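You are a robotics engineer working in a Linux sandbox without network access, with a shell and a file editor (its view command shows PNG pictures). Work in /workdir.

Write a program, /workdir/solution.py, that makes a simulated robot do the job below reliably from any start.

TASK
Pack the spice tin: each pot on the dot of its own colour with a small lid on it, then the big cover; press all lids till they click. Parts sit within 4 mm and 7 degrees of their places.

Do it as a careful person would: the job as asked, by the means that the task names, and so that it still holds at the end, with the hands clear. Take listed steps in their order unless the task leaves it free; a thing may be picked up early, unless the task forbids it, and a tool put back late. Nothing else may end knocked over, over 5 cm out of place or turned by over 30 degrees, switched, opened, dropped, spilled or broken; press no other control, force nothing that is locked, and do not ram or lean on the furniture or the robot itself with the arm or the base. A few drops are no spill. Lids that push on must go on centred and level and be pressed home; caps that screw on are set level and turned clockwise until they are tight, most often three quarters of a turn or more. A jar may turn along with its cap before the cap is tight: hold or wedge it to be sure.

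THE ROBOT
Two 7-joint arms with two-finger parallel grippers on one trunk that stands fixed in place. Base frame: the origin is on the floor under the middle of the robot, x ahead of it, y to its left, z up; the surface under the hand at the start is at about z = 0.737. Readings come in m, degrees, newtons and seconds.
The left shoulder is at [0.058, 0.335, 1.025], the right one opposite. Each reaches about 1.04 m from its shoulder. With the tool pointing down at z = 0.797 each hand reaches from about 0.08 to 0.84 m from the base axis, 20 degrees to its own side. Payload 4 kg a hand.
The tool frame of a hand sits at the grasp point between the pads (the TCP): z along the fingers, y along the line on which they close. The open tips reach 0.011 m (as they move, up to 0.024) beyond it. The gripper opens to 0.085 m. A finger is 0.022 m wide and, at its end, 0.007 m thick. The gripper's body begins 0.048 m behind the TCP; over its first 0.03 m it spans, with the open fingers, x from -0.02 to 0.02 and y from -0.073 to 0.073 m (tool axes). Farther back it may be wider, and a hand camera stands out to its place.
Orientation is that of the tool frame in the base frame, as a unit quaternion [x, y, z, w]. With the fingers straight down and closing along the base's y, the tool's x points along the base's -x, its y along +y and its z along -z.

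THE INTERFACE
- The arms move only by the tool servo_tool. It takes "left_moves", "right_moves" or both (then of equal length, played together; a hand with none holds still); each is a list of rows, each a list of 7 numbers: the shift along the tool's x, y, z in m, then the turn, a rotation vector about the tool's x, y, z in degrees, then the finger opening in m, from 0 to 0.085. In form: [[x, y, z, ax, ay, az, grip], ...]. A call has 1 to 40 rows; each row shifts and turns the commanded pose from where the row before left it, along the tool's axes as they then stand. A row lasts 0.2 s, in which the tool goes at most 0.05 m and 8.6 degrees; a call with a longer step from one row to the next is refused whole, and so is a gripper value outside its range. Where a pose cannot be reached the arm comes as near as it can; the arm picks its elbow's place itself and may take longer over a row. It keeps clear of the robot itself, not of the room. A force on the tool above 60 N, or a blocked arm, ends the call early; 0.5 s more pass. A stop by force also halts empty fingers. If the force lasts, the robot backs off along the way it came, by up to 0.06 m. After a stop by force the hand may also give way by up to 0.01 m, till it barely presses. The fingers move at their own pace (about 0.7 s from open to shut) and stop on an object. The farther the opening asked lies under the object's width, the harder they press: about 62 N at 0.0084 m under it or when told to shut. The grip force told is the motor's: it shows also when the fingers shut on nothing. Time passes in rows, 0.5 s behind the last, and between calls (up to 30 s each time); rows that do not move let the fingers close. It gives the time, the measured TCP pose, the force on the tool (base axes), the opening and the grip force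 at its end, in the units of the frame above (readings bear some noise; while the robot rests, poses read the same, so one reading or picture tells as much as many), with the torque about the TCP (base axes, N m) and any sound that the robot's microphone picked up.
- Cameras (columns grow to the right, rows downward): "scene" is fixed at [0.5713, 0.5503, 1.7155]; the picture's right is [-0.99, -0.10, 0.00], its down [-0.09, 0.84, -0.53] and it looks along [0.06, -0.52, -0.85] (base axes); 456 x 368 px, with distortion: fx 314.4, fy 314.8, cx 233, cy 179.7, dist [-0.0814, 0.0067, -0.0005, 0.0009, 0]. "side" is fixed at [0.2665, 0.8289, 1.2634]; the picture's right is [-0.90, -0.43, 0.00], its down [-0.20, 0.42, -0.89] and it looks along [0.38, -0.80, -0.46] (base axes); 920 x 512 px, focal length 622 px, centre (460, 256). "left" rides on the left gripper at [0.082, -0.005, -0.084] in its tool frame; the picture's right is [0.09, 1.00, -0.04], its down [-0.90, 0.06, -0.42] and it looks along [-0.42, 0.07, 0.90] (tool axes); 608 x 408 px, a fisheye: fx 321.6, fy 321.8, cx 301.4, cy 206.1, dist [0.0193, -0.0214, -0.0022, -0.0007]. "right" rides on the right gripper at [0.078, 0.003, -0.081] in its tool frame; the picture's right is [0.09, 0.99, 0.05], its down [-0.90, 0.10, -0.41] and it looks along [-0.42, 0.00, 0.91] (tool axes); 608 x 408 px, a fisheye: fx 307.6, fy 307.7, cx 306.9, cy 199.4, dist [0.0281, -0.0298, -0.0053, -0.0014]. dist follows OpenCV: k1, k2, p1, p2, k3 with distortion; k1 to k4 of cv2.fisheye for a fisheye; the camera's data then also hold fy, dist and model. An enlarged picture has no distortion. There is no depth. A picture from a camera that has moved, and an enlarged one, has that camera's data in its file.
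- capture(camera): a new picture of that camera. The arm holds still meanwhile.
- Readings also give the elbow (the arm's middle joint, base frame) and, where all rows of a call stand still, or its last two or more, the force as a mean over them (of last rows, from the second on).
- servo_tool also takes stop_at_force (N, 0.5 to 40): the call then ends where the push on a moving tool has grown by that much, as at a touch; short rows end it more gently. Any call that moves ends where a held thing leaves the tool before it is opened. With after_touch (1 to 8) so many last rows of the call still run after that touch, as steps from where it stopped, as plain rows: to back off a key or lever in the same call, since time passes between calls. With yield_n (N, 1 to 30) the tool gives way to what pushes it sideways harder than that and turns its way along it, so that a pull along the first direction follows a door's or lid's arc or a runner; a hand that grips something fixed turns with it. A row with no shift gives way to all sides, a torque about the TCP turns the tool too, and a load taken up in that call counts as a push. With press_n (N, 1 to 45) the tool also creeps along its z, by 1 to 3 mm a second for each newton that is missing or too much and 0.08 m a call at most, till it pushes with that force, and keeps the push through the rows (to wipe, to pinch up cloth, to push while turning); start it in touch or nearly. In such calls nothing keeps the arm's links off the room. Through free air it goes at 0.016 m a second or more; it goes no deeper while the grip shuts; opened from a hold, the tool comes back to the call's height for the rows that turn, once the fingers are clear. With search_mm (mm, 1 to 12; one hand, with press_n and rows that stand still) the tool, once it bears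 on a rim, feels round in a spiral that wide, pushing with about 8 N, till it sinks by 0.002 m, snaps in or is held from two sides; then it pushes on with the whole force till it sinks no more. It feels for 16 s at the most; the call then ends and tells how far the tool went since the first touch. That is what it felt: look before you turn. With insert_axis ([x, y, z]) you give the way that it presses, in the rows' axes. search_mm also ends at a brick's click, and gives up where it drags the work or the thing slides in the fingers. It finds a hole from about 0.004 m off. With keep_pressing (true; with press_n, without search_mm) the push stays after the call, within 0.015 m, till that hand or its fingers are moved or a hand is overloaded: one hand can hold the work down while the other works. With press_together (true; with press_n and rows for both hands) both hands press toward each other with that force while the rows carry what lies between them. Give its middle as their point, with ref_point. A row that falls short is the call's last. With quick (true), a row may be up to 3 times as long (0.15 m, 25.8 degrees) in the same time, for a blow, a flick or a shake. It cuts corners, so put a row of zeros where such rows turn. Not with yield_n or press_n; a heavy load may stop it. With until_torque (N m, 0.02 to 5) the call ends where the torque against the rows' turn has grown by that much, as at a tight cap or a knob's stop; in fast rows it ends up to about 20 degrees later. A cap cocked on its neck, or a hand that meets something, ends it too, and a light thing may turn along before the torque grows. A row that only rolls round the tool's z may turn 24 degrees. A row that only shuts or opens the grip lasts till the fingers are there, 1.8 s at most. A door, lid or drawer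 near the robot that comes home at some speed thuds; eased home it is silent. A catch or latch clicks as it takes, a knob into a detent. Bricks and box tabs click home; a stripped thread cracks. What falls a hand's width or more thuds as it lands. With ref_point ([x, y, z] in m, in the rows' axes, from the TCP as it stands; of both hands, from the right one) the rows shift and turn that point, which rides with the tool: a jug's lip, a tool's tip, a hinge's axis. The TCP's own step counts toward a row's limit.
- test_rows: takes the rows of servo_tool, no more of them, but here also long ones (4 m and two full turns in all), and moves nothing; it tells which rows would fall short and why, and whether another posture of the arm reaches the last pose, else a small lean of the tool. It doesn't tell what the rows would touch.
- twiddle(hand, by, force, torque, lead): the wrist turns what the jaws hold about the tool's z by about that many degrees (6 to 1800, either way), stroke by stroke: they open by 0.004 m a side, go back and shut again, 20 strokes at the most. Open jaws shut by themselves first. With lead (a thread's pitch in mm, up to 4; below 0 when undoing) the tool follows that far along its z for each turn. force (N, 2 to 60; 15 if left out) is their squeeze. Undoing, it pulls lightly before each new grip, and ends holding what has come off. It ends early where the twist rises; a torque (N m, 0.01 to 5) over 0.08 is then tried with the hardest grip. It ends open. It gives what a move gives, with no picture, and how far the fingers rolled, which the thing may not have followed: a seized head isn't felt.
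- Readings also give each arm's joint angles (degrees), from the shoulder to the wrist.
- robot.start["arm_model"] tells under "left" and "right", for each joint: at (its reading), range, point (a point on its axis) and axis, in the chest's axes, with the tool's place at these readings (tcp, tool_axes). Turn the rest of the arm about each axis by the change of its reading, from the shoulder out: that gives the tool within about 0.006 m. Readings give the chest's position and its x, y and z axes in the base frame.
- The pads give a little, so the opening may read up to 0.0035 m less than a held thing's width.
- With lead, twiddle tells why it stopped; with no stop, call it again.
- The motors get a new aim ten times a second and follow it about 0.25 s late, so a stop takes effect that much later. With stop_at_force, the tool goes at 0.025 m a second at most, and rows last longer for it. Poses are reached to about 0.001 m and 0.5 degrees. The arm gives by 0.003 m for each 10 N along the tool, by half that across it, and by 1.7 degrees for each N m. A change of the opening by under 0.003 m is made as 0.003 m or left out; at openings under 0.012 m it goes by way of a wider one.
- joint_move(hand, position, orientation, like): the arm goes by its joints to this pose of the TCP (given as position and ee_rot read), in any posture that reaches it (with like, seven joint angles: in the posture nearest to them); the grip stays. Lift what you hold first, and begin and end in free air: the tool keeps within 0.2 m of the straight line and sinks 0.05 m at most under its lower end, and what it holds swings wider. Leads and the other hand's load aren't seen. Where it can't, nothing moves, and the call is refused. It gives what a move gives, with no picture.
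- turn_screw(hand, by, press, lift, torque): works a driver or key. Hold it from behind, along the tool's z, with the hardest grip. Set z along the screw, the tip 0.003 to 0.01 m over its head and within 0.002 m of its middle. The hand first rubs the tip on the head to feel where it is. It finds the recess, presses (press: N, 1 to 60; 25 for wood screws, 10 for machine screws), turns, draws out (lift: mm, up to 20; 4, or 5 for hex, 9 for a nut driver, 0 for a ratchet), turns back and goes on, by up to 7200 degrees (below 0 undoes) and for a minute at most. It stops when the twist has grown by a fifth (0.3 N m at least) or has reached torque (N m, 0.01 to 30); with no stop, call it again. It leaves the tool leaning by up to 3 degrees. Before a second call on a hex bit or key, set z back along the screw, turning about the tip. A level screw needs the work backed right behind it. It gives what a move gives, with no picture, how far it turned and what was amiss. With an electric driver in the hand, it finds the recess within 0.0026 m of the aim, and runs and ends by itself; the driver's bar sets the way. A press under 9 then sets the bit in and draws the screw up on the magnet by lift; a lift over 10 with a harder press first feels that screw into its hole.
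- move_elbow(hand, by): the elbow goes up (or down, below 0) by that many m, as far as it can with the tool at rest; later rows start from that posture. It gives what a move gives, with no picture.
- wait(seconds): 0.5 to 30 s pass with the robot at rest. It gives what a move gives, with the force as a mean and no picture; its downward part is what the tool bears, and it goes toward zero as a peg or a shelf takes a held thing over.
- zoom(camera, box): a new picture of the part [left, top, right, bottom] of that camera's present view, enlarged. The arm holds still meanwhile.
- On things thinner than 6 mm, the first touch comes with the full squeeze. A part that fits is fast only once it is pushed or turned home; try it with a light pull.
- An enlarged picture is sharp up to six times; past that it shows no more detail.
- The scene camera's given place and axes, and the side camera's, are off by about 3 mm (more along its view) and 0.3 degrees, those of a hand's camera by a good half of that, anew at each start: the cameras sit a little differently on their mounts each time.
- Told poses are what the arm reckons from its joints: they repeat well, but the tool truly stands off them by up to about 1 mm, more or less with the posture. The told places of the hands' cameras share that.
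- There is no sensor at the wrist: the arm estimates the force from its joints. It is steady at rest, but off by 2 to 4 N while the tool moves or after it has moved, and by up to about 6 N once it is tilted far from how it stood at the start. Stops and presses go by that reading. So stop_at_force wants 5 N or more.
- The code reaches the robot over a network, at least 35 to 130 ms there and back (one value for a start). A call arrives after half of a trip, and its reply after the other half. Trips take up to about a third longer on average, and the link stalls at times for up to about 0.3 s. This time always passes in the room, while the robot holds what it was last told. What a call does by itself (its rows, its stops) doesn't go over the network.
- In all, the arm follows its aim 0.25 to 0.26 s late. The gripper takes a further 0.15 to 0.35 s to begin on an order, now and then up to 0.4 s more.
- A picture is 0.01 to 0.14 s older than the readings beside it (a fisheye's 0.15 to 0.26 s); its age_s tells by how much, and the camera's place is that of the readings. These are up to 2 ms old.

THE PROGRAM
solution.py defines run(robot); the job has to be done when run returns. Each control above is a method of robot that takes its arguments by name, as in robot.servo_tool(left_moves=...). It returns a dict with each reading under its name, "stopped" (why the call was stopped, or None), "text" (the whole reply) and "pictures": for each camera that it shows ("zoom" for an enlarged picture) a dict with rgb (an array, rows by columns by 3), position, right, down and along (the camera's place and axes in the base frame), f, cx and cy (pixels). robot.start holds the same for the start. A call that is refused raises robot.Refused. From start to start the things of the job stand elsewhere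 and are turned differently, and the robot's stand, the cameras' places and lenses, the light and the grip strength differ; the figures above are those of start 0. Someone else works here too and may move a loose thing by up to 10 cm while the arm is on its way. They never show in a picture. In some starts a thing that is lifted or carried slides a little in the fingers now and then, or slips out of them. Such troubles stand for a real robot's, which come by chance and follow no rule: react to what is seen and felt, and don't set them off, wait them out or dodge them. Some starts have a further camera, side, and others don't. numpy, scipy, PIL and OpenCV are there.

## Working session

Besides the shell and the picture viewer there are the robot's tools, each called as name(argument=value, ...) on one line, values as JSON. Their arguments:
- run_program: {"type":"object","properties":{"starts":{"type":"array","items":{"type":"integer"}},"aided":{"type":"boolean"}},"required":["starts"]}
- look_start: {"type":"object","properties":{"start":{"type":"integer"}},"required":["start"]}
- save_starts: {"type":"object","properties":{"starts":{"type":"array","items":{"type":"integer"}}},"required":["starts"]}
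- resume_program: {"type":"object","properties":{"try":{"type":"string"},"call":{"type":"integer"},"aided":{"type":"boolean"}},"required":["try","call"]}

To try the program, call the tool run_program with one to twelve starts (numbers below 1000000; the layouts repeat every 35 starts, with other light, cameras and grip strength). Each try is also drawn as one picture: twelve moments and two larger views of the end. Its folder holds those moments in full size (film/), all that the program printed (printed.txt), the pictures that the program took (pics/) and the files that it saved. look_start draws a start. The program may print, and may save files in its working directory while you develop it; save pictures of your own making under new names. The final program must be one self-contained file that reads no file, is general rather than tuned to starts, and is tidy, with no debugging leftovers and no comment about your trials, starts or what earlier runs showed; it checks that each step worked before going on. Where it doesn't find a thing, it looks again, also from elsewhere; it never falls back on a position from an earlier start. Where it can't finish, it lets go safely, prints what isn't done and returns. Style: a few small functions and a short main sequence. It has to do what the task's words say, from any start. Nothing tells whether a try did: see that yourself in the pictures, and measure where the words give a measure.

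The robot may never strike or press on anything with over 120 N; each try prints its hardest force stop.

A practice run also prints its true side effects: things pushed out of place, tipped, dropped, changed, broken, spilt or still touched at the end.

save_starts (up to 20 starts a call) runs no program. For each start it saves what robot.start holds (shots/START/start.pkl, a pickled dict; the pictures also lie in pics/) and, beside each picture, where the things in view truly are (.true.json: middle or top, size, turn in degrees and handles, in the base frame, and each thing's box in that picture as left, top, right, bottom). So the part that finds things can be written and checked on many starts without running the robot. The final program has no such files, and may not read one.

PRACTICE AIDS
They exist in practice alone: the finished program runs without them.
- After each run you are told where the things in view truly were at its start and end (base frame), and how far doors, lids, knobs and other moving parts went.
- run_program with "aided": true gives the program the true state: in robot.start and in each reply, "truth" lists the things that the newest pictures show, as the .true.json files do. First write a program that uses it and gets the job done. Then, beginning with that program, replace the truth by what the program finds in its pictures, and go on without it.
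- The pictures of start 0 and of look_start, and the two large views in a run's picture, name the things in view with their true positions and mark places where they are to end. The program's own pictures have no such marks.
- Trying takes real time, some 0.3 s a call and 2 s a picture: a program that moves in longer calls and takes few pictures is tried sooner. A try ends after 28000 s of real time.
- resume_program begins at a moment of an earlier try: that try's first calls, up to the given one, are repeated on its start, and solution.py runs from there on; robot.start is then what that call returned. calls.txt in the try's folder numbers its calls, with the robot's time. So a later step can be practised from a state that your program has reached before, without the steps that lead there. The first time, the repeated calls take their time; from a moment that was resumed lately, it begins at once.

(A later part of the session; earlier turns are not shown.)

```bash
cd /workdir && cat dbg.py && cat exp1.py && ls runs && cat logs.py data.py
```

```text
# ======================= debug suffix
np.set_printoptions(precision=4,suppress=True,linewidth=250)
import sys,traceback
def _wrap(cls,name,after=None,before=None):
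    f=getattr(cls,name)
    def g(self,*a,**k):
        if before: before(self,*a,**k)
        try: r=f(self,*a,**k)
        except Exception as e:
            if after: after(self,e,*a,**k)
            raise
        if after: after(self,r,*a,**k)
        return r
    setattr(cls,name,g)
_N=[0];_TR=[]
def _send(s,r,rows,**k):
    R=s.reply;n=s.name
    who='>'.join(f.name for f in traceback.extract_stack()[:-1] if f.name not in('g','<genexpr>','<lambda>'))
    print(f"{n[0]} {'>'.join(who.split('>')[-3:])} t={R['t']:.1f} tip={s.tip()} h={s.heading:.0f} l={s.lean:.0f} err={np.round((s.pose()[0]-s.aim[0])*1000,1)} F={R[n+'_force']} w={R[n+'_grip_width']} J={np.round(R[n+'_joint angles']).astype(int)}",[l[:110] for l in R['text'].split('\n') if not l.startswith(("left_","right_","chest","t:","left joints allow","right joints allow"))])
_wrap(Arm,'send',_send)
def _look(s,r):
    _N[0]+=1;print(f"  LOOK {_N[0]} eye={np.round(s.pose()[1].inv().apply(r.eye-s.pose()[0])*1000,1)}")
_wrap(Arm,'look',_look)
_wrap(Arm,'touch',lambda s,r,tip,*a,**k:print(f"  TOUCH {sys._getframe(2).f_code.co_name} {getattr(sys._getframe(2).f_locals.get('kind'),'name','')} {np.round((s.tip()-tip)*1000,1)} lean={s.lean:.0f}"))
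def _fit(s,r,shape,place,*a,**k):
    w=sys._getframe(2).f_code.co_name
    if w in('grasp','lower','pack','check_seat'): print(f"  FIT {w} score={r[0]:.2f} at={r[1]} d={np.round((r[1]-place)*1000,1)}")
_wrap(View,'fit',_fit)
_wrap(Kit,'find_tin',lambda s,r,*a,**k:print(f"  TIN {r} {s.tin} yaw={s.yaw} s={s.scale:.4f}"))
_wrap(Kit,'take_stock',lambda s,r,*a:[print(f"  STOCK {t.kind.name} {t.place} {t.score:.2f} {t.colour}") for t in s.things]+[print('  SCALE',s.scale,s.tin,'\n',np.array(s.colours))])
_wrap(Job,'pack',before=lambda s,seat:print('===== seat',seat))
_mi=Mishap.__init__
def _minit(s,*a): _TR.append(str(a[0])[:60]);_mi(s,*a)
Mishap.__init__=_minit
_run=run
def run(robot):
    try: _run(robot)
    finally: print(' '*2300+'TROUBLES',_TR)
import pickle
LOG=[];TAG=['survey']
def _look2(s):
    r=s.robot.capture(camera=s.name);pic=dict(r['pictures'][s.name]);pic['rgb']=cv2.imencode('.png',pic['rgb'])[1]
    LOG.append(dict(tag=TAG[0],arm=s.name,pic=pic,truth=r['truth'],tip=s.tip(),tilt=s.lean,pose=(s.pose()[0],s.pose()[1].as_quat())))
    return View(r['pictures'][s.name])
Arm.look=_look2
_find=Kit.find
Kit.find=lambda s,v,k:[] if k is CLOSED_POT else _find(s,v,k)
def _run(robot):
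  try:
    job=Job(robot);kit=job.kit;job.survey()
    arm=job.use(job.arm_for(kit.tin));arm.lean=25;arm.face(kit.tin);TAG[0]='scale'
    for back,side,z in((.03,0,.28),(.03,0,.18),(.03,0,.095),(.03,-.1,.15),(.03,.1,.15),(.12,0,.2),(.03,0,.28)):
        arm.move(at_height(kit.tin-back*toward(arm.heading)+side*toward(arm.heading+90),.74+z));arm.look()
    for k in range(3):
        TAG[0]='work'
        pot=max(kit.loose(OPEN_POT),key=lambda p:(1 if k==0 else -1)*apart(p.place,job.arm_for(p.place).shoulder))
        arm=job.put_lid_on(pot,0)
        if k==0:
            start=arm.tip();way=-UP-0.3*toward(arm.bearing(start))
            for depth in np.arange(0.008,0.07,0.004):
                if arm.send(arm.rows_to(start+depth*way)) or arm.reply[arm.name+'_force'][2]>52: break
            _TR.append(f"d={apart(start,arm.shoulder):.2f} depth={depth:.3f} {arm.reply['stopped']} {arm.clicked}")
            if not arm.reply['stopped']: arm.send(arm.rows_to(at_height(start,arm.tip()[2])))
        else: arm.press()
        job.let_go(arm);TAG[0]='closed';arm.look();kit.things=[t for t in kit.things if t is not pot]
    TAG[0]='resurvey'
    for sh in SURVEY_SHIFTS: job.sweep(sh)
  finally: pickle.dump(LOG,open('log.pkl','wb'))
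003_start0
004_start0
005_start0
006_start15
006_start20
006_start9
007_start36
007_start38
007_start41
007_start43
007_start47
007_start49
007_start53
007_start61
007_start65
007_start68
008_start61
009_start61
010_start20
010_start38
010_start61
010_start72
010_start79
010_start91
import pickle,cv2,numpy as np
def loadlog(d):
    L=pickle.load(open(d+'/log.pkl','rb'))
    for e in L: e['pic']['rgb']=cv2.imdecode(e['pic']['rgb'],1)
    return L
def tagged(e,i=''):
    im=e['pic']['rgb'][:,:,::-1].copy();cv2.putText(im,f"{i} {e['arm'][0]} {e['tag']}",(40,20),0,0.6,(0,255,255),2);return im
import glob,numpy as np
from logs import *
RUNS=sorted(glob.glob('runs/00[67]*'))
def near(T,name,P):
    T=[t for t in T if t['name'].endswith(name)]
    return min(T,key=lambda t:np.linalg.norm(np.array(t['centre'][:len(P)])-P)) if T else None
def info(L):
    tin=[t for e in L for t in e['truth'] if t['name']=='spice tin'][0]
    cv=[t for e in L for t in e['truth'] if t['name']=='tin cover'][0]
    return tin['foot_top_z'][0],(tin['size'][0]+tin['size'][1]+cv['size'][0]+cv['size'][1])/2/(0.198+0.20684)
```

```bash
cd /workdir && for s in 61 38 20; do echo "=== $s"; grep -E "press|_run>send|_run |TOUCH|heard|blocked" runs/010_start$s/printed.txt | cut -c1-260 | head -70; done
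```

```text
=== 61
  TOUCH grasp small lid [-0.1  0.5 -0.6] lean=13
  TOUCH lower small lid [ 0.9  1.3 -0.2] lean=13
l >run>_run t=88.1 tip=[0.7457 0.0715 0.7808] h=-21 l=13 err=[ 1.8 -1.   7.8] F=[1.0, 0.0, 9.2] w=0.0127 J=[ 13  63 -20  51  22  56 -10] []
l >run>_run t=88.9 tip=[0.7457 0.0715 0.7807] h=-21 l=13 err=[ 2.8 -1.4 11.7] F=[0.5, 0.4, 13.3] w=0.0127 J=[ 13  63 -20  51  22  55 -10] []
l >run>_run t=89.8 tip=[0.7458 0.0715 0.7806] h=-21 l=13 err=[ 3.9 -1.8 15.6] F=[0.2, -0.1, 17.4] w=0.0127 J=[ 13  63 -20  52  22  55 -10] []
l >run>_run t=90.6 tip=[0.7459 0.0715 0.7806] h=-21 l=13 err=[ 5.2 -2.2 19.6] F=[-0.9, 0.5, 21.6] w=0.0127 J=[ 13  63 -20  52  22  54 -10] []
l >run>_run t=91.4 tip=[0.7463 0.0715 0.7805] h=-21 l=13 err=[ 6.5 -2.6 23.5] F=[-1.0, 0.5, 24.6] w=0.0127 J=[ 13  62 -20  52  22  54 -10] []
l >run>_run t=92.2 tip=[0.7465 0.0715 0.7804] h=-21 l=13 err=[ 7.6 -3.  27.4] F=[0.9, -0.3, 27.9] w=0.0127 J=[ 13  62 -20  53  22  53 -10] []
l >run>_run t=93.0 tip=[0.7467 0.0715 0.7803] h=-21 l=13 err=[ 8.8 -3.3 31.3] F=[0.0, -0.5, 31.2] w=0.0127 J=[ 13  62 -20  54  22  52 -10] []
l >run>_run t=93.8 tip=[0.7469 0.0714 0.7802] h=-21 l=13 err=[10.  -3.8 35.1] F=[-0.6, 0.3, 36.1] w=0.0127 J=[ 13  62 -20  54  22  52 -11] []
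l >run>_run t=95.1 tip=[0.7481 0.0706 0.7805] h=-21 l=13 err=[0. 0. 0.] F=[-0.2, -0.3, 4.1] w=0.0127 J=[ 13  62 -20  55  22  51 -11] ['stops so far: 1', 'stopped in row 1 (left hand): the arm was blocked; the commanded pose is now the measured one']
  TOUCH grasp small lid [ 0.6 -0.2 -3.1] lean=5
  TOUCH lower small lid [ 1.  -0.1 -0.9] lean=5
r run>_run>press t=123.0 tip=[0.5506 0.1373 0.782 ] h=44 l=5 err=[1.5 1.8 7.8] F=[-0.1, 0.2, 10.0] w=0.0127 J=[ 35  61 -23  54  23  62 -11] ['stops so far: 1']
r run>_run>press t=123.8 tip=[0.5506 0.1373 0.7819] h=44 l=5 err=[ 2.3  2.6 11.7] F=[0.1, 0.4, 14.6] w=0.0127 J=[ 35  61 -23  55  23  62 -11] ['stops so far: 1']
r run>_run>press t=124.6 tip=[0.5507 0.1373 0.7818] h=44 l=5 err=[ 3.1  3.4 15.6] F=[0.5, 0.2, 19.1] w=0.0127 J=[ 35  61 -23  55  23  62 -11] ['stops so far: 1']
r run>_run>press t=125.4 tip=[0.5506 0.1374 0.7817] h=44 l=5 err=[ 3.9  4.2 19.5] F=[-0.3, -0.5, 23.7] w=0.0127 J=[ 35  61 -23  56  23  61 -11] ['stops so far: 1']
r run>_run>press t=126.2 tip=[0.5508 0.1377 0.7816] h=44 l=5 err=[ 4.8  5.3 23.4] F=[-1.2, -1.0, 28.5] w=0.0127 J=[ 35  60 -23  56  23  61 -11] ['stops so far: 1']
r run>_run>press t=127.0 tip=[0.551  0.1378 0.7815] h=44 l=5 err=[ 5.8  6.2 27.3] F=[-1.0, -1.5, 33.0] w=0.0127 J=[ 35  60 -23  56  23  60 -12] ['stops so far: 1']
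r run>_run>press t=127.8 tip=[0.5505 0.1372 0.7806] h=44 l=5 err=[ 6.1  6.3 30.4] F=[-0.3, -1.4, 35.2] w=0.0127 J=[ 34  60 -22  57  23  59 -12] ['heard: snap', 'stops so far: 1']
r run>_run>press t=128.6 tip=[0.5506 0.1371 0.781 ] h=44 l=5 err=[-0.1  0.1  0.4] F=[-0.8, -0.9, 1.8] w=0.0127 J=[ 35  61 -22  54  22  63 -11] ['stops so far: 1']
  TOUCH grasp small lid [ 1.6  0.  -0.9] lean=9
  TOUCH lower small lid [-0.   0.1 -2.1] lean=9
r run>_run>press t=153.8 tip=[0.597  0.2025 0.7827] h=45 l=9 err=[1.7 1.5 7.9] F=[-0.4, -0.2, 7.9] w=0.0127 J=[ 40  71 -21  30  21  71  -6] ['stops so far: 1']
r run>_run>press t=154.6 tip=[0.5969 0.2024 0.7826] h=45 l=9 err=[ 2.4  2.3 11.8] F=[0.0, -0.4, 11.8] w=0.0127 J=[ 40  71 -21  31  21  70  -6] ['stops so far: 1']
r run>_run>press t=155.4 tip=[0.5971 0.2025 0.7826] h=45 l=9 err=[ 3.4  3.1 15.8] F=[0.0, 0.5, 15.9] w=0.0127 J=[ 40  71 -21  32  21  70  -6] ['stops so far: 1']
r run>_run>press t=156.2 tip=[0.5971 0.2025 0.7826] h=45 l=9 err=[ 4.1  3.9 19.7] F=[0.2, 0.3, 20.3] w=0.0127 J=[ 40  70 -21  33  21  69  -6] ['stops so far: 1']
r run>_run>press t=157.1 tip=[0.5973 0.2026 0.7825] h=45 l=9 err=[ 5.1  4.7 23.6] F=[0.0, 0.0, 24.7] w=0.0127 J=[ 40  70 -21  33  21  68  -6] ['stops so far: 1']
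r run>_run>press t=157.9 tip=[0.5973 0.2024 0.7824] h=45 l=9 err=[ 5.9  5.3 27.5] F=[0.1, 1.5, 27.1] w=0.0127 J=[ 39  70 -21  34  21  67  -6] ['stops so far: 1']
r run>_run>press t=158.7 tip=[0.5976 0.2026 0.7823] h=45 l=9 err=[ 7.   6.2 31.4] F=[-0.6, -0.2, 31.5] w=0.0127 J=[ 39  70 -21  35  21  67  -7] ['stops so far: 1']
r run>_run>press t=159.5 tip=[0.5976 0.2026 0.7813] h=45 l=9 err=[ 7.7  7.  34.4] F=[0.2, -1.0, 33.5] w=0.0127 J=[ 39  69 -21  36  21  66  -7] ['heard: snap', 'stops so far: 1']
r run>_run>press t=160.3 tip=[0.5975 0.203  0.7817] h=45 l=9 err=[0.6 0.3 0.4] F=[-0.4, 0.3, 2.0] w=0.0127 J=[ 40  72 -21  29  20  71  -5] ['stops so far: 1']
                                                                                                                                                                                                                                                                    
=== 38
  TOUCH grasp small lid [ 0.8 -0.1  2.7] lean=14
  TOUCH lower small lid [ 0.  -1.1 -0.2] lean=14
l >run>_run t=87.4 tip=[0.8331 0.2349 0.7864] h=-7 l=14 err=[ 1.8 -0.3  7.9] F=[0.6, -0.3, 5.8] w=0.0131 J=[  2  70 -18  33  19  64  -6] []
l >run>_run t=88.1 tip=[0.833  0.2349 0.7862] h=-7 l=14 err=[ 2.8 -0.5 11.7] F=[0.1, -0.4, 9.7] w=0.0131 J=[  2  70 -18  34  19  64  -6] []
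l >run>_run t=88.9 tip=[0.8332 0.2347 0.786 ] h=-7 l=14 err=[ 4.1 -0.8 15.5] F=[-0.9, -0.7, 13.3] w=0.0131 J=[  2  70 -18  34  19  63  -6] []
l >run>_run t=89.6 tip=[0.8331 0.2348 0.7859] h=-7 l=14 err=[ 5.  -0.8 19.3] F=[0.4, -0.7, 16.6] w=0.0131 J=[  2  69 -18  36  19  62  -6] []
l >run>_run t=90.3 tip=[0.8333 0.2348 0.785 ] h=-7 l=14 err=[ 6.3 -1.  22.4] F=[0.5, -0.1, 18.3] w=0.0131 J=[  2  69 -18  36  19  61  -6] ['heard: snap']
l >run>_run t=91.1 tip=[0.8333 0.2347 0.7849] h=-7 l=14 err=[ 7.4 -1.1 26.3] F=[0.1, -0.2, 22.7] w=0.0131 J=[  2  69 -18  37  19  60  -6] []
l >run>_run t=91.8 tip=[0.8334 0.2347 0.7848] h=-7 l=14 err=[ 8.6 -1.3 30.2] F=[-0.7, 0.1, 26.2] w=0.0131 J=[  2  68 -18  38  19  60  -6] []
l >run>_run t=92.6 tip=[0.8333 0.2349 0.7838] h=-7 l=14 err=[ 9.6 -1.2 33.2] F=[-1.0, -0.7, 28.3] w=0.0131 J=[  2  68 -18  38  19  59  -7] []
l >run>_run t=93.8 tip=[0.8341 0.235  0.7842] h=-7 l=14 err=[0. 0. 0.] F=[-1.0, -1.0, -0.3] w=0.0131 J=[  2  68 -18  39  19  58  -7] ['stops so far: 1', 'stopped in row 1 (left hand): the arm was blocked; the commanded pose is now the measured one']
  TOUCH grasp small lid [0.4 0.4 1.9] lean=5
  TOUCH lower small lid [-0.  -0.1 -1. ] lean=5
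l run>_run>press t=118.5 tip=[0.5656 0.2157 0.783 ] h=-13 l=5 err=[ 2.2 -0.6  6.8] F=[0.6, -0.7, 8.4] w=0.0131 J=[  2  42 -16  96  18  39 -14] ['heard: snap', 'stops so far: 1']
l run>_run>press t=119.2 tip=[0.5655 0.2158 0.7832] h=-13 l=5 err=[-0.   0.   0.2] F=[0.6, -0.2, -1.8] w=0.0131 J=[  2  42 -16  95  18  40 -14] ['stops so far: 1']
  TOUCH grasp small lid [-0.5 -0.2 -3.3] lean=5
  TOUCH put_down  [-0.3  0.4 -3. ] lean=5
  TOUCH grasp small lid [-0.6 -1.3  1. ] lean=5
  TOUCH lower small lid [ 0.6 -0.1 -0.9] lean=5
l run>_run>press t=170.9 tip=[0.6223 0.3292 0.7848] h=-1 l=5 err=[2.3 0.  7.8] F=[2.2, -1.5, 9.3] w=0.0131 J=[ -8  46 -14  86  14  44 -10] ['stops so far: 1']
l run>_run>press t=171.6 tip=[0.6222 0.3292 0.7847] h=-1 l=5 err=[ 3.3 -0.  11.7] F=[1.8, -1.7, 15.1] w=0.0131 J=[ -8  46 -14  86  14  44 -10] ['stops so far: 1']
l run>_run>press t=172.4 tip=[0.6224 0.3292 0.7845] h=-1 l=5 err=[ 4.6 -0.  15.5] F=[0.6, -1.8, 20.9] w=0.0131 J=[ -8  46 -14  86  14  44 -10] ['stops so far: 1']
l run>_run>press t=173.1 tip=[0.623  0.3289 0.7844] h=-1 l=5 err=[ 6.2 -0.3 19.4] F=[-0.1, -1.7, 26.5] w=0.0131 J=[ -8  46 -13  87  14  43 -10] ['stops so far: 1']
l run>_run>press t=173.9 tip=[0.6228 0.3288 0.7826] h=-1 l=5 err=[ 7.1 -0.4 21.6] F=[1.6, -2.6, 29.5] w=0.0131 J=[ -8  46 -13  87  14  42 -11] ['heard: snap', 'stops so far: 1']
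l run>_run>press t=174.6 tip=[0.6216 0.3294 0.7831] h=-1 l=5 err=[-0.7  0.2  0.5] F=[1.3, -0.7, 0.4] w=0.0131 J=[ -8  46 -14  86  14  45 -10] ['stops so far: 1']
                                                                                                                                                                                                                                                                    
=== 20
  TOUCH grasp small lid [ 0.7  0.5 -0.5] lean=20
  TOUCH lower small lid [ 1.  -0.2  2. ] lean=20
l >run>_run t=86.4 tip=[0.8465 0.1292 0.7902] h=-15 l=20 err=[ 1.  -0.6  7.8] F=[-0.2, -2.3, 5.0] w=0.0148 J=[ 11  70 -14  34  15  56  -4] []
l >run>_run t=87.1 tip=[0.8466 0.1294 0.7901] h=-15 l=20 err=[ 2.2 -0.7 11.7] F=[-1.5, -1.9, 8.7] w=0.0148 J=[ 10  70 -14  35  15  56  -4] []
l >run>_run t=87.9 tip=[0.8464 0.1294 0.7899] h=-15 l=20 err=[ 3.1 -0.8 15.5] F=[-0.5, -2.2, 11.6] w=0.0148 J=[ 10  69 -14  36  15  55  -5] []
l >run>_run t=88.6 tip=[0.8465 0.1295 0.7896] h=-15 l=20 err=[ 4.1 -1.1 19.1] F=[-1.0, -1.2, 15.3] w=0.0148 J=[ 10  69 -14  37  15  54  -5] []
l >run>_run t=89.4 tip=[0.8465 0.1296 0.7895] h=-15 l=20 err=[ 5.2 -1.3 23. ] F=[-0.8, -1.4, 17.8] w=0.0148 J=[ 10  68 -14  38  15  53  -5] []
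l >run>_run t=90.1 tip=[0.8463 0.1296 0.7893] h=-15 l=20 err=[ 6.1 -1.6 26.8] F=[0.7, -1.9, 21.3] w=0.0148 J=[ 10  68 -14  38  15  53  -5] ['heard: snap']
l >run>_run t=90.9 tip=[0.8466 0.1294 0.7889] h=-15 l=20 err=[ 7.6 -2.  30.4] F=[-0.5, -1.5, 24.9] w=0.0148 J=[ 10  68 -14  38  15  53  -5] []
l >run>_run t=92.1 tip=[0.8476 0.1294 0.789 ] h=-15 l=20 err=[0. 0. 0.] F=[-2.0, -0.7, 0.2] w=0.0148 J=[ 10  68 -14  38  15  52  -5] ['stops so far: 1', 'stopped in row 1 (left hand): the arm was blocked; the commanded pose is now the measured one']
  TOUCH grasp small lid [ 0.2 -0.6 -0.4] lean=5
  TOUCH put_down  [ 1.1  1.8 -0.6] lean=5
  TOUCH grasp small lid [-1.3  0.5 -3.9] lean=7
  TOUCH lower small lid [ 0.7 -0.3  0.5] lean=7
l run>_run>press t=145.6 tip=[0.6522 0.2954 0.7881] h=-4 l=7 err=[ 2.8 -0.2  7.8] F=[-3.0, -1.1, 10.9] w=0.0148 J=[ -4  48 -12  81  13  45  -9] ['stops so far: 1']
l run>_run>press t=146.3 tip=[0.6522 0.2953 0.788 ] h=-4 l=7 err=[ 3.9 -0.4 11.7] F=[-1.9, -1.5, 16.0] w=0.0148 J=[ -4  47 -12  82  13  44  -9] ['stops so far: 1']
l run>_run>press t=147.1 tip=[0.6523 0.2952 0.7879] h=-4 l=7 err=[ 5.1 -0.6 15.6] F=[-2.8, -1.9, 21.3] w=0.0148 J=[ -4  47 -12  82  13  44  -9] ['stops so far: 1']
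l run>_run>press t=147.8 tip=[0.6525 0.2951 0.7876] h=-4 l=7 err=[ 6.3 -0.9 19.3] F=[-3.3, -1.0, 25.4] w=0.0148 J=[ -4  47 -12  82  13  43  -9] ['stops so far: 1']
l run>_run>press t=148.6 tip=[0.6526 0.2951 0.7873] h=-4 l=7 err=[ 7.5 -0.9 23. ] F=[-4.1, -1.3, 30.8] w=0.0148 J=[ -4  47 -12  83  13  43  -9] ['stops so far: 1']
l run>_run>press t=149.3 tip=[0.6524 0.2953 0.7866] h=-4 l=7 err=[ 8.4 -0.7 26.3] F=[-4.6, -1.1, 35.9] w=0.0148 J=[ -4  47 -12  83  13  42  -9] ['heard: snap', 'stops so far: 1']
l run>_run>press t=150.1 tip=[0.6524 0.2953 0.7874] h=-4 l=7 err=[ 0.7 -0.3  0.8] F=[-2.3, -2.1, 1.1] w=0.0148 J=[ -4  48 -12  81  13  45  -9] ['stops so far: 1']
  TOUCH grasp small lid [ 0.4 -0.4 -0.7] lean=5
  TOUCH put_down  [-0.9  0.2 -0.6] lean=5
  TOUCH grasp small lid [ 1.4 -0.6 -3.2] lean=7
  TOUCH lower small lid [ 0.  -1.   0.4] lean=7
l run>_run>press t=201.4 tip=[0.6584 0.1737 0.788 ] h=-15 l=7 err=[ 2.3 -0.9  7.8] F=[-1.5, 0.6, 11.2] w=0.0148 J=[  6  51 -16  75  17  49 -11] ['stops so far: 1']
l run>_run>press t=202.1 tip=[0.6584 0.1736 0.7879] h=-15 l=7 err=[ 3.3 -1.2 11.7] F=[-1.0, -0.2, 15.9] w=0.0148 J=[  6  51 -16  75  17  48 -11] ['stops so far: 1']
l run>_run>press t=202.9 tip=[0.6585 0.1736 0.7878] h=-15 l=7 err=[ 4.5 -1.6 15.6] F=[-1.6, -0.2, 20.9] w=0.0148 J=[  6  51 -16  76  17  48 -11] ['stops so far: 1']
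l run>_run>press t=203.6 tip=[0.6586 0.1738 0.7877] h=-15 l=7 err=[ 5.6 -1.7 19.5] F=[-2.1, 0.8, 24.6] w=0.0148 J=[  6  50 -16  76  17  47 -11] ['stops so far: 1']
l run>_run>press t=204.4 tip=[0.6583 0.1741 0.787 ] h=-15 l=7 err=[ 6.4 -1.7 22.8] F=[-2.6, 1.2, 30.1] w=0.0148 J=[  6  50 -16  76  17  47 -11] ['heard: snap', 'stops so far: 1']
l run>_run>press t=205.1 tip=[0.6582 0.1742 0.7875] h=-15 l=7 err=[-0.   0.2  0.5] F=[-1.3, -0.8, 0.5] w=0.0148 J=[  6  51 -16  74  16  49 -11] ['stops so far: 1']
                                                                                                                                                                                                                                                                    
```

```bash
cd /workdir && grep -n -B2 -A25 "def press" aided1.py | head -80; grep -hE "press|PRESS" runs/007_start61/printed.txt | cut -c1-330 | head -40
```

```text
40-            s.aim,s.turn=p,R
41-        return s.send(np.array(rows).tolist(),tag,**k)
42:    def press(s,f,lean):
43-        h=s.turn.apply([1,0,0])*[1,1,0];h/=np.linalg.norm(h)
44-        ax=s.turn.inv().apply(-UP*np.cos(np.radians(lean))-h*np.sin(np.radians(lean)))
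45-        F0=np.array(s.reply[s.name+'_force']);p0=s.tip()
46-        r=s.send([[0,0,0,0,0,0,s.opening]]*4,f'press{f}',press_n=f,insert_axis=ax.tolist())
47-        F=np.array(r[s.name+'_force'])
48-        print(f"  PRESS f={f} lean={lean} tilt={s.tilt:.0f} d={np.linalg.norm(p0[:2]-s.shoulder):.2f} Fz={F[2]} Fr={F@h:.1f} Ft={F@np.cross(UP,h):.1f} dr={(s.tip()-p0)@h*1000:.1f} dz={(s.tip()-p0)[2]*1000:.1f}",'snap' in r['text'])
49-        return r
50-    def grip(s,o):
51-        s.opening=o;return s.send([[0,0,0,0,0,0,o]],'grip')
52-    def width(s): return s.reply[s.name+'_grip_width']
53-    def ready(s):
54-        s.tilt=5;P=[0.45,0.36*s.side,0.98];R=s.frame(P)
55-        s.reply=s.robot.joint_move(hand=s.name,position=list(P-R.apply(s.nib())),orientation=list(R.as_quat()),like=[0,30,0,80,0,60,0])
56-        s.aim,s.turn=s.pose()
57-    def park(s):
58-        s.tilt=0;s.move([0.36,0.38*s.side,0.97],tag='park')
59-    def look(s,tag):
60-        r=s.robot.capture(camera=s.name)
61-        pic=dict(r['pictures'][s.name]);pic['rgb']=cv2.imencode('.png',pic['rgb'])[1]
62-        LOG.append(dict(tag=tag,arm=s.name,pic=pic,truth=r['truth'],tip=s.tip(),tilt=s.tilt,pose=(s.pose()[0],s.pose()[1].as_quat()),width=s.width()))
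63-        return r['truth']
64-    def back(s,P,d):
65-        h=s.frame(P).apply([1,0,0])*[1,1,0]
66-        return np.array(P)-d*h/np.linalg.norm(h)
67-def near(T,name,P):
l press5 t=58.9 tip=[0.6638 0.2046 0.7795] tilt=12 err=[-0.2 -0.4 20.5] 0.1 F=[0.3, 0.0, 1.7] w=0.0127 J=[  5  48 -12  83  14  38 -10] ['stopped in row 1 (left hand): the force on the tool changed by as much as was asked; the c']
l press12 t=60.3 tip=[0.6646 0.2043 0.7789] tilt=12 err=[ 0.7 -0.2 -0.6] 0.4 F=[-0.9, 0.5, 11.5] w=0.0127 J=[  5  48 -12  83  14  38 -10] []
  PRESS f=12 lean=10 tilt=12 d=0.62 Fz=11.5 Fr=-1.0 Ft=0.3 dr=0.8 dz=-0.6 False
l press20 t=61.7 tip=[0.6651 0.2041 0.7788] tilt=12 err=[ 0.8 -0.3 -0.6] 0.6 F=[-3.6, 1.3, 21.1] w=0.0127 J=[  5  48 -12  84  14  37 -10] []
  PRESS f=20 lean=10 tilt=12 d=0.62 Fz=21.1 Fr=-3.8 Ft=0.5 dr=0.5 dz=-0.2 False
l press30 t=63.1 tip=[0.6659 0.2041 0.7787] tilt=12 err=[ 1.1 -0.2 -0.5] 1.0 F=[-4.8, 1.8, 29.9] w=0.0127 J=[  5  48 -12  84  14  36 -10] []
  PRESS f=30 lean=10 tilt=12 d=0.62 Fz=29.9 Fr=-5.1 Ft=0.7 dr=0.7 dz=-0.1 False
l press45 t=64.6 tip=[0.6677 0.204  0.7774] tilt=12 err=[ 2.1 -0.3 -1.8] 1.6 F=[-5.2, 0.7, 43.7] w=0.0127 J=[  5  48 -11  85  15  34 -10] ['heard: snap']
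  PRESS f=45 lean=10 tilt=12 d=0.62 Fz=43.7 Fr=-5.2 Ft=-0.4 dr=1.8 dz=-1.3 True
l press5 t=94.1 tip=[0.5905 0.2009 0.7794] tilt=23 err=[ 0.6  0.7 20.4] 0.4 F=[0.2, -0.8, -0.5] w=0.0133 J=[ 10  38  -4 111  14   8 -12] ['stopped in row 1 (left hand): the force on the tool changed by as much as was asked; the c']
l press12 t=95.6 tip=[0.5907 0.2005 0.7791] tilt=23 err=[-0.1 -0.4 -0.4] 0.7 F=[-0.2, 0.1, 13.1] w=0.0133 J=[ 11  38  -3 112  14   7 -12] []
  PRESS f=12 lean=20 tilt=23 d=0.55 Fz=13.1 Fr=-0.2 Ft=0.0 dr=0.3 dz=-0.3 False
l press20 t=97.0 tip=[0.5908 0.2004 0.779 ] tilt=23 err=[-0.2 -0.4 -0.4] 1.0 F=[-0.1, 0.2, 20.5] w=0.0133 J=[ 11  38  -3 112  14   6 -12] []
  PRESS f=20 lean=20 tilt=23 d=0.55 Fz=20.5 Fr=-0.1 Ft=0.2 dr=0.1 dz=-0.0 False
l press30 t=98.4 tip=[0.5909 0.2003 0.7791] tilt=23 err=[-0.3 -0.3 -0.3] 1.5 F=[-1.0, -0.2, 30.6] w=0.0133 J=[ 12  38  -2 113  14   4 -12] []
  PRESS f=30 lean=20 tilt=23 d=0.55 Fz=30.6 Fr=-0.9 Ft=-0.4 dr=0.2 dz=0.1 False
l press45 t=99.8 tip=[0.5911 0.2004 0.778 ] tilt=23 err=[-0.5  0.  -1.5] 2.2 F=[0.3, 1.0, 46.7] w=0.0133 J=[ 12  38  -1 115  14   2 -12] ['heard: snap']
  PRESS f=45 lean=20 tilt=23 d=0.55 Fz=46.7 Fr=0.0 Ft=1.0 dr=0.2 dz=-1.2 True
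l press5 t=154.3 tip=[0.5317 0.1371 0.781 ] tilt=17 err=[ 0.6 -0.8 22. ] 0.2 F=[0.6, -0.2, 0.6] w=0.0127 J=[ 17  36  -7 111  14  16 -12] ['stopped in row 1 (left hand): the force on the tool changed by as much as was asked; the c']
l press12 t=155.8 tip=[0.5312 0.1374 0.7809] tilt=17 err=[-0.7  0.4 -0.2] 0.6 F=[1.4, -0.3, 12.5] w=0.0127 J=[ 17  36  -7 112  14  15 -12] []
  PRESS f=12 lean=28 tilt=17 d=0.51 Fz=12.5 Fr=1.4 Ft=0.3 dr=-0.5 dz=-0.2 False
l press20 t=157.2 tip=[0.531  0.1376 0.7807] tilt=17 err=[-1.   0.6 -0.3] 1.1 F=[3.2, -0.6, 19.9] w=0.0127 J=[ 17  36  -6 113  14  14 -12] []
  PRESS f=20 lean=28 tilt=17 d=0.51 Fz=19.9 Fr=3.2 Ft=0.7 dr=-0.3 dz=-0.1 False
l press30 t=158.6 tip=[0.5309 0.1375 0.7803] tilt=17 err=[-1.1  0.4 -0.7] 1.6 F=[1.7, -0.6, 32.5] w=0.0127 J=[ 18  36  -6 114  14  12 -13] []
  PRESS f=30 lean=28 tilt=17 d=0.51 Fz=32.5 Fr=1.8 Ft=0.1 dr=-0.0 dz=-0.4 False
l press45 t=160.0 tip=[0.5309 0.1375 0.7779] tilt=17 err=[-1.4  0.6 -3.1] 2.7 F=[5.7, -1.4, 44.7] w=0.0127 J=[ 19  36  -4 116  15   9 -13] ['heard: snap']
  PRESS f=45 lean=28 tilt=17 d=0.51 Fz=44.7 Fr=5.8 Ft=0.9 dr=-0.0 dz=-2.4 True
l press5 t=212.8 tip=[0.6963 0.2801 0.7798] tilt=6 err=[-0.6  0.1 20.7] 0.2 F=[1.2, -0.9, 1.2] w=0.0127 J=[ 1 53 -6 69  6 52 -3] ['stopped in row 1 (left hand): the force on the tool changed by as much as was asked; the c']
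l press12 t=214.2 tip=[0.6968 0.2798 0.7795] tilt=6 err=[ 0.5 -0.3 -0.3] 0.1 F=[0.0, -0.3, 11.1] w=0.0127 J=[ 2 53 -6 69  6 51 -3] []
  PRESS f=12 lean=10 tilt=6 d=0.64 Fz=11.1 Fr=0.0 Ft=-0.3 dr=0.6 dz=-0.3 False
l press20 t=215.6 tip=[0.6975 0.2797 0.7792] tilt=6 err=[ 0.8 -0.3 -0.5] 0.7 F=[-2.1, -0.5, 20.7] w=0.0127 J=[ 1 53 -6 70  6 50 -3] []
  PRESS f=20 lean=10 tilt=6 d=0.64 Fz=20.7 Fr=-2.0 Ft=-0.7 dr=0.7 dz=-0.3 False
l press30 t=217.1 tip=[0.6987 0.2795 0.7791] tilt=6 err=[ 1.5 -0.3 -0.5] 1.0 F=[-3.8, 0.2, 30.5] w=0.0127 J=[ 1 53 -6 70  6 49 -3] []
  PRESS f=30 lean=10 tilt=6 d=0.64 Fz=30.5 Fr=-3.8 Ft=-0.1 dr=1.2 dz=-0.1 False
l press45 t=218.5 tip=[0.6998 0.2797 0.7773] tilt=6 err=[ 1.8 -0.1 -2.1] 1.6 F=[-5.9, 0.3, 45.6] w=0.0127 J=[ 1 52 -6 72  6 48 -3] ['heard: snap']
  PRESS f=45 lean=10 tilt=6 d=0.64 Fz=45.6 Fr=-5.9 Ft=-0.2 dr=1.1 dz=-1.8 True
l press5 t=268.8 tip=[0.6119 0.1245 0.779 ] tilt=5 err=[-0.9 -0.2 20. ] 0.2 F=[0.4, 0.6, 0.0] w=0.0127 J=[16 49 -9 80  9 47 -6] ['stopped in row 1 (left hand): the force on the tool changed by as much as was asked; the c']
l press12 t=270.2 tip=[0.6121 0.1244 0.7788] tilt=5 err=[ 0.   0.  -0.2] 0.5 F=[-0.3, 0.8, 11.8] w=0.0127 J=[16 48 -8 80  9 47 -6] []
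  PRESS f=12 lean=20 tilt=5 d=0.59 Fz=11.8 Fr=-0.6 Ft=0.6 dr=0.2 dz=-0.2 False
l press20 t=271.7 tip=[0.6123 0.1243 0.7786] tilt=5 err=[-0.1  0.  -0.3] 1.0 F=[0.8, 0.1, 20.9] w=0.0127 J=[16 48 -8 81  9 46 -6] []
```

```bash
cd /workdir && for s in 72 79 91; do echo "=== $s"; grep -E "TOUCH|heard|blocked" runs/010_start$s/printed.txt | cut -c1-200 | head -70; done; grep -h "SCALE" runs/010*/printed.txt
```

```text
=== 72
  TOUCH grasp small lid [ 1.5 -0.1 -1.6] lean=8
  TOUCH lower small lid [0.  0.4 1.5] lean=8
l >run>_run t=85.8 tip=[0.7685 0.2071 0.7974] h=-10 l=8 err=[ 2.7 -0.7  6.7] F=[-3.0, 2.5, 6.4] w=0.014 J=[  4  64 -17  43  17  66  -7] ['heard: snap']
l >run>_run t=92.6 tip=[0.7684 0.2071 0.7973] h=-10 l=8 err=[0. 0. 0.] F=[-3.4, 0.4, 0.3] w=0.014 J=[  4  62 -17  47  17  62  -8] ['stops so far: 1', 'stopped in row 1 (left hand): the arm was blocked
  TOUCH grasp small lid [ 0.8 -0.1 -1.3] lean=8
l put_lid_on>lower>touch t=114.0 tip=[0.5445 0.2853 0.7975] h=-6 l=8 err=[0. 0. 0.] F=[-1.0, -0.2, -2.8] w=0.014 J=[ -6  36 -16 105  17  33 -14] ['heard: snap', 'stops so far: 1', 'stopped in row 2 (l
  TOUCH lower small lid [-0.   0.6 -0.9] lean=8
  TOUCH grasp small lid [ 0.1  1.8 -0.4] lean=5
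  TOUCH put_down  [-0.5  0.4  1.6] lean=5
  TOUCH grasp small lid [-0.2  0.3 -2. ] lean=8
  TOUCH lower small lid [-0.4  1.  -0.2] lean=8
l run>_run>press t=168.5 tip=[0.6219 0.3759 0.7974] h=4 l=8 err=[ 2.1 -0.3  7. ] F=[-2.8, 1.0, 8.8] w=0.0143 J=[-14  44 -14  88  15  42 -11] ['heard: snap', 'stops so far: 1']
                                                                                                                                                                                                        
=== 79
  TOUCH grasp small lid [ 0.6 -0.8 -2.6] lean=7
  TOUCH lower small lid [ 0.9 -0.3 -0.1] lean=7
r >run>_run t=96.8 tip=[ 0.7525 -0.2219  0.7981] h=9 l=7 err=[ 9.   1.5 34.5] F=[-1.2, -1.2, 35.5] w=0.0132 J=[  2  60 -18  53  18  60  -8] ['heard: snap']
r >run>_run t=98.1 tip=[ 0.7528 -0.222   0.7983] h=9 l=7 err=[0. 0. 0.] F=[-3.1, -2.0, 2.0] w=0.0132 J=[  2  60 -18  54  18  59  -8] ['stops so far: 1', 'stopped in row 1 (right hand): the arm was blo
  TOUCH grasp small lid [ 1.5 -0.1 -3.4] lean=7
  TOUCH lower small lid [-1.1  0.2 -1. ] lean=7
r run>_run>press t=124.2 tip=[ 0.578  -0.3432  0.7972] h=-1 l=7 err=[ 7.3 -0.1 22.5] F=[-2.9, 0.0, 33.8] w=0.0132 J=[-10  39 -13  99  15  35 -12] ['heard: snap', 'stops so far: 1']
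  TOUCH grasp small lid [-0.8 -0.4 -0. ] lean=5
  TOUCH put_down  [-0.   0.3  2.4] lean=5
  TOUCH grasp small lid [-1.1 -1.  -3. ] lean=7
  TOUCH lower small lid [ 0.5  0.8 -0.7] lean=7
r run>_run>press t=182.7 tip=[ 0.5833 -0.224   0.7977] h=12 l=7 err=[ 6.7  1.5 22.5] F=[-3.0, -1.3, 35.4] w=0.0132 J=[  1  41 -17  96  19  37 -15] ['heard: snap', 'stops so far: 1']
                                                                                                                                                                                                        
=== 91
  TOUCH grasp small lid [ 1.  -0.1 -2.1] lean=10
  TOUCH lower small lid [-0.3  0.9  0.7] lean=10
l >run>_run t=93.8 tip=[0.7909 0.1438 0.7977] h=-15 l=10 err=[ 4.3 -1.4 14.6] F=[3.3, -2.5, 13.8] w=0.0143 J=[ 10  69 -16  33  16  70  -4] ['heard: snap']
l >run>_run t=98.8 tip=[0.791  0.144  0.7978] h=-15 l=10 err=[0. 0. 0.] F=[1.4, -2.0, 3.2] w=0.0143 J=[ 10  67 -16  36  16  66  -5] ['stops so far: 1', 'stopped in row 1 (left hand): the arm was block
  TOUCH grasp small lid [ 0.7  1.5 -3.5] lean=5
  TOUCH put_down  [ 1.5  0.4 -4. ] lean=5
  TOUCH grasp small lid [-0.6  0.6 -2.3] lean=5
  TOUCH lower small lid [ 0.9 -0.6 -0.8] lean=5
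l run>_run>press t=153.7 tip=[0.6078 0.243  0.7972] h=-10 l=5 err=[ 4.9 -1.1 14.8] F=[1.7, -1.0, 22.4] w=0.0143 J=[ -1  44 -17  88  17  45 -12] ['heard: snap', 'stops so far: 1']
  TOUCH grasp small lid [-0.1 -0.9 -2.9] lean=7
  TOUCH lower small lid [-0.1  0.   0.1] lean=7
l run>_run>press t=177.9 tip=[0.5964 0.1426 0.7972] h=-20 l=7 err=[ 2.9 -1.  10.8] F=[0.6, -1.8, 16.4] w=0.0143 J=[ 10  45 -16  86  16  44 -12] ['heard: snap', 'stops so far: 1']
                                                                                                                                                                                                        
  SCALE 1.0474763533923745 [ 0.7102 -0.0227  0.7363] 
  SCALE 0.9318013640209076 [0.6774 0.003  0.7412] 
  SCALE 0.9197911053886095 [ 0.6851 -0.1193  0.737 ] 
  SCALE 1.0008275866583534 [ 0.7124 -0.0242  0.7465] 
  SCALE 0.941153595842267 [0.7003 0.0415 0.7488] 
  SCALE 1.02165591566008 [ 0.6748 -0.0322  0.7517] 
```

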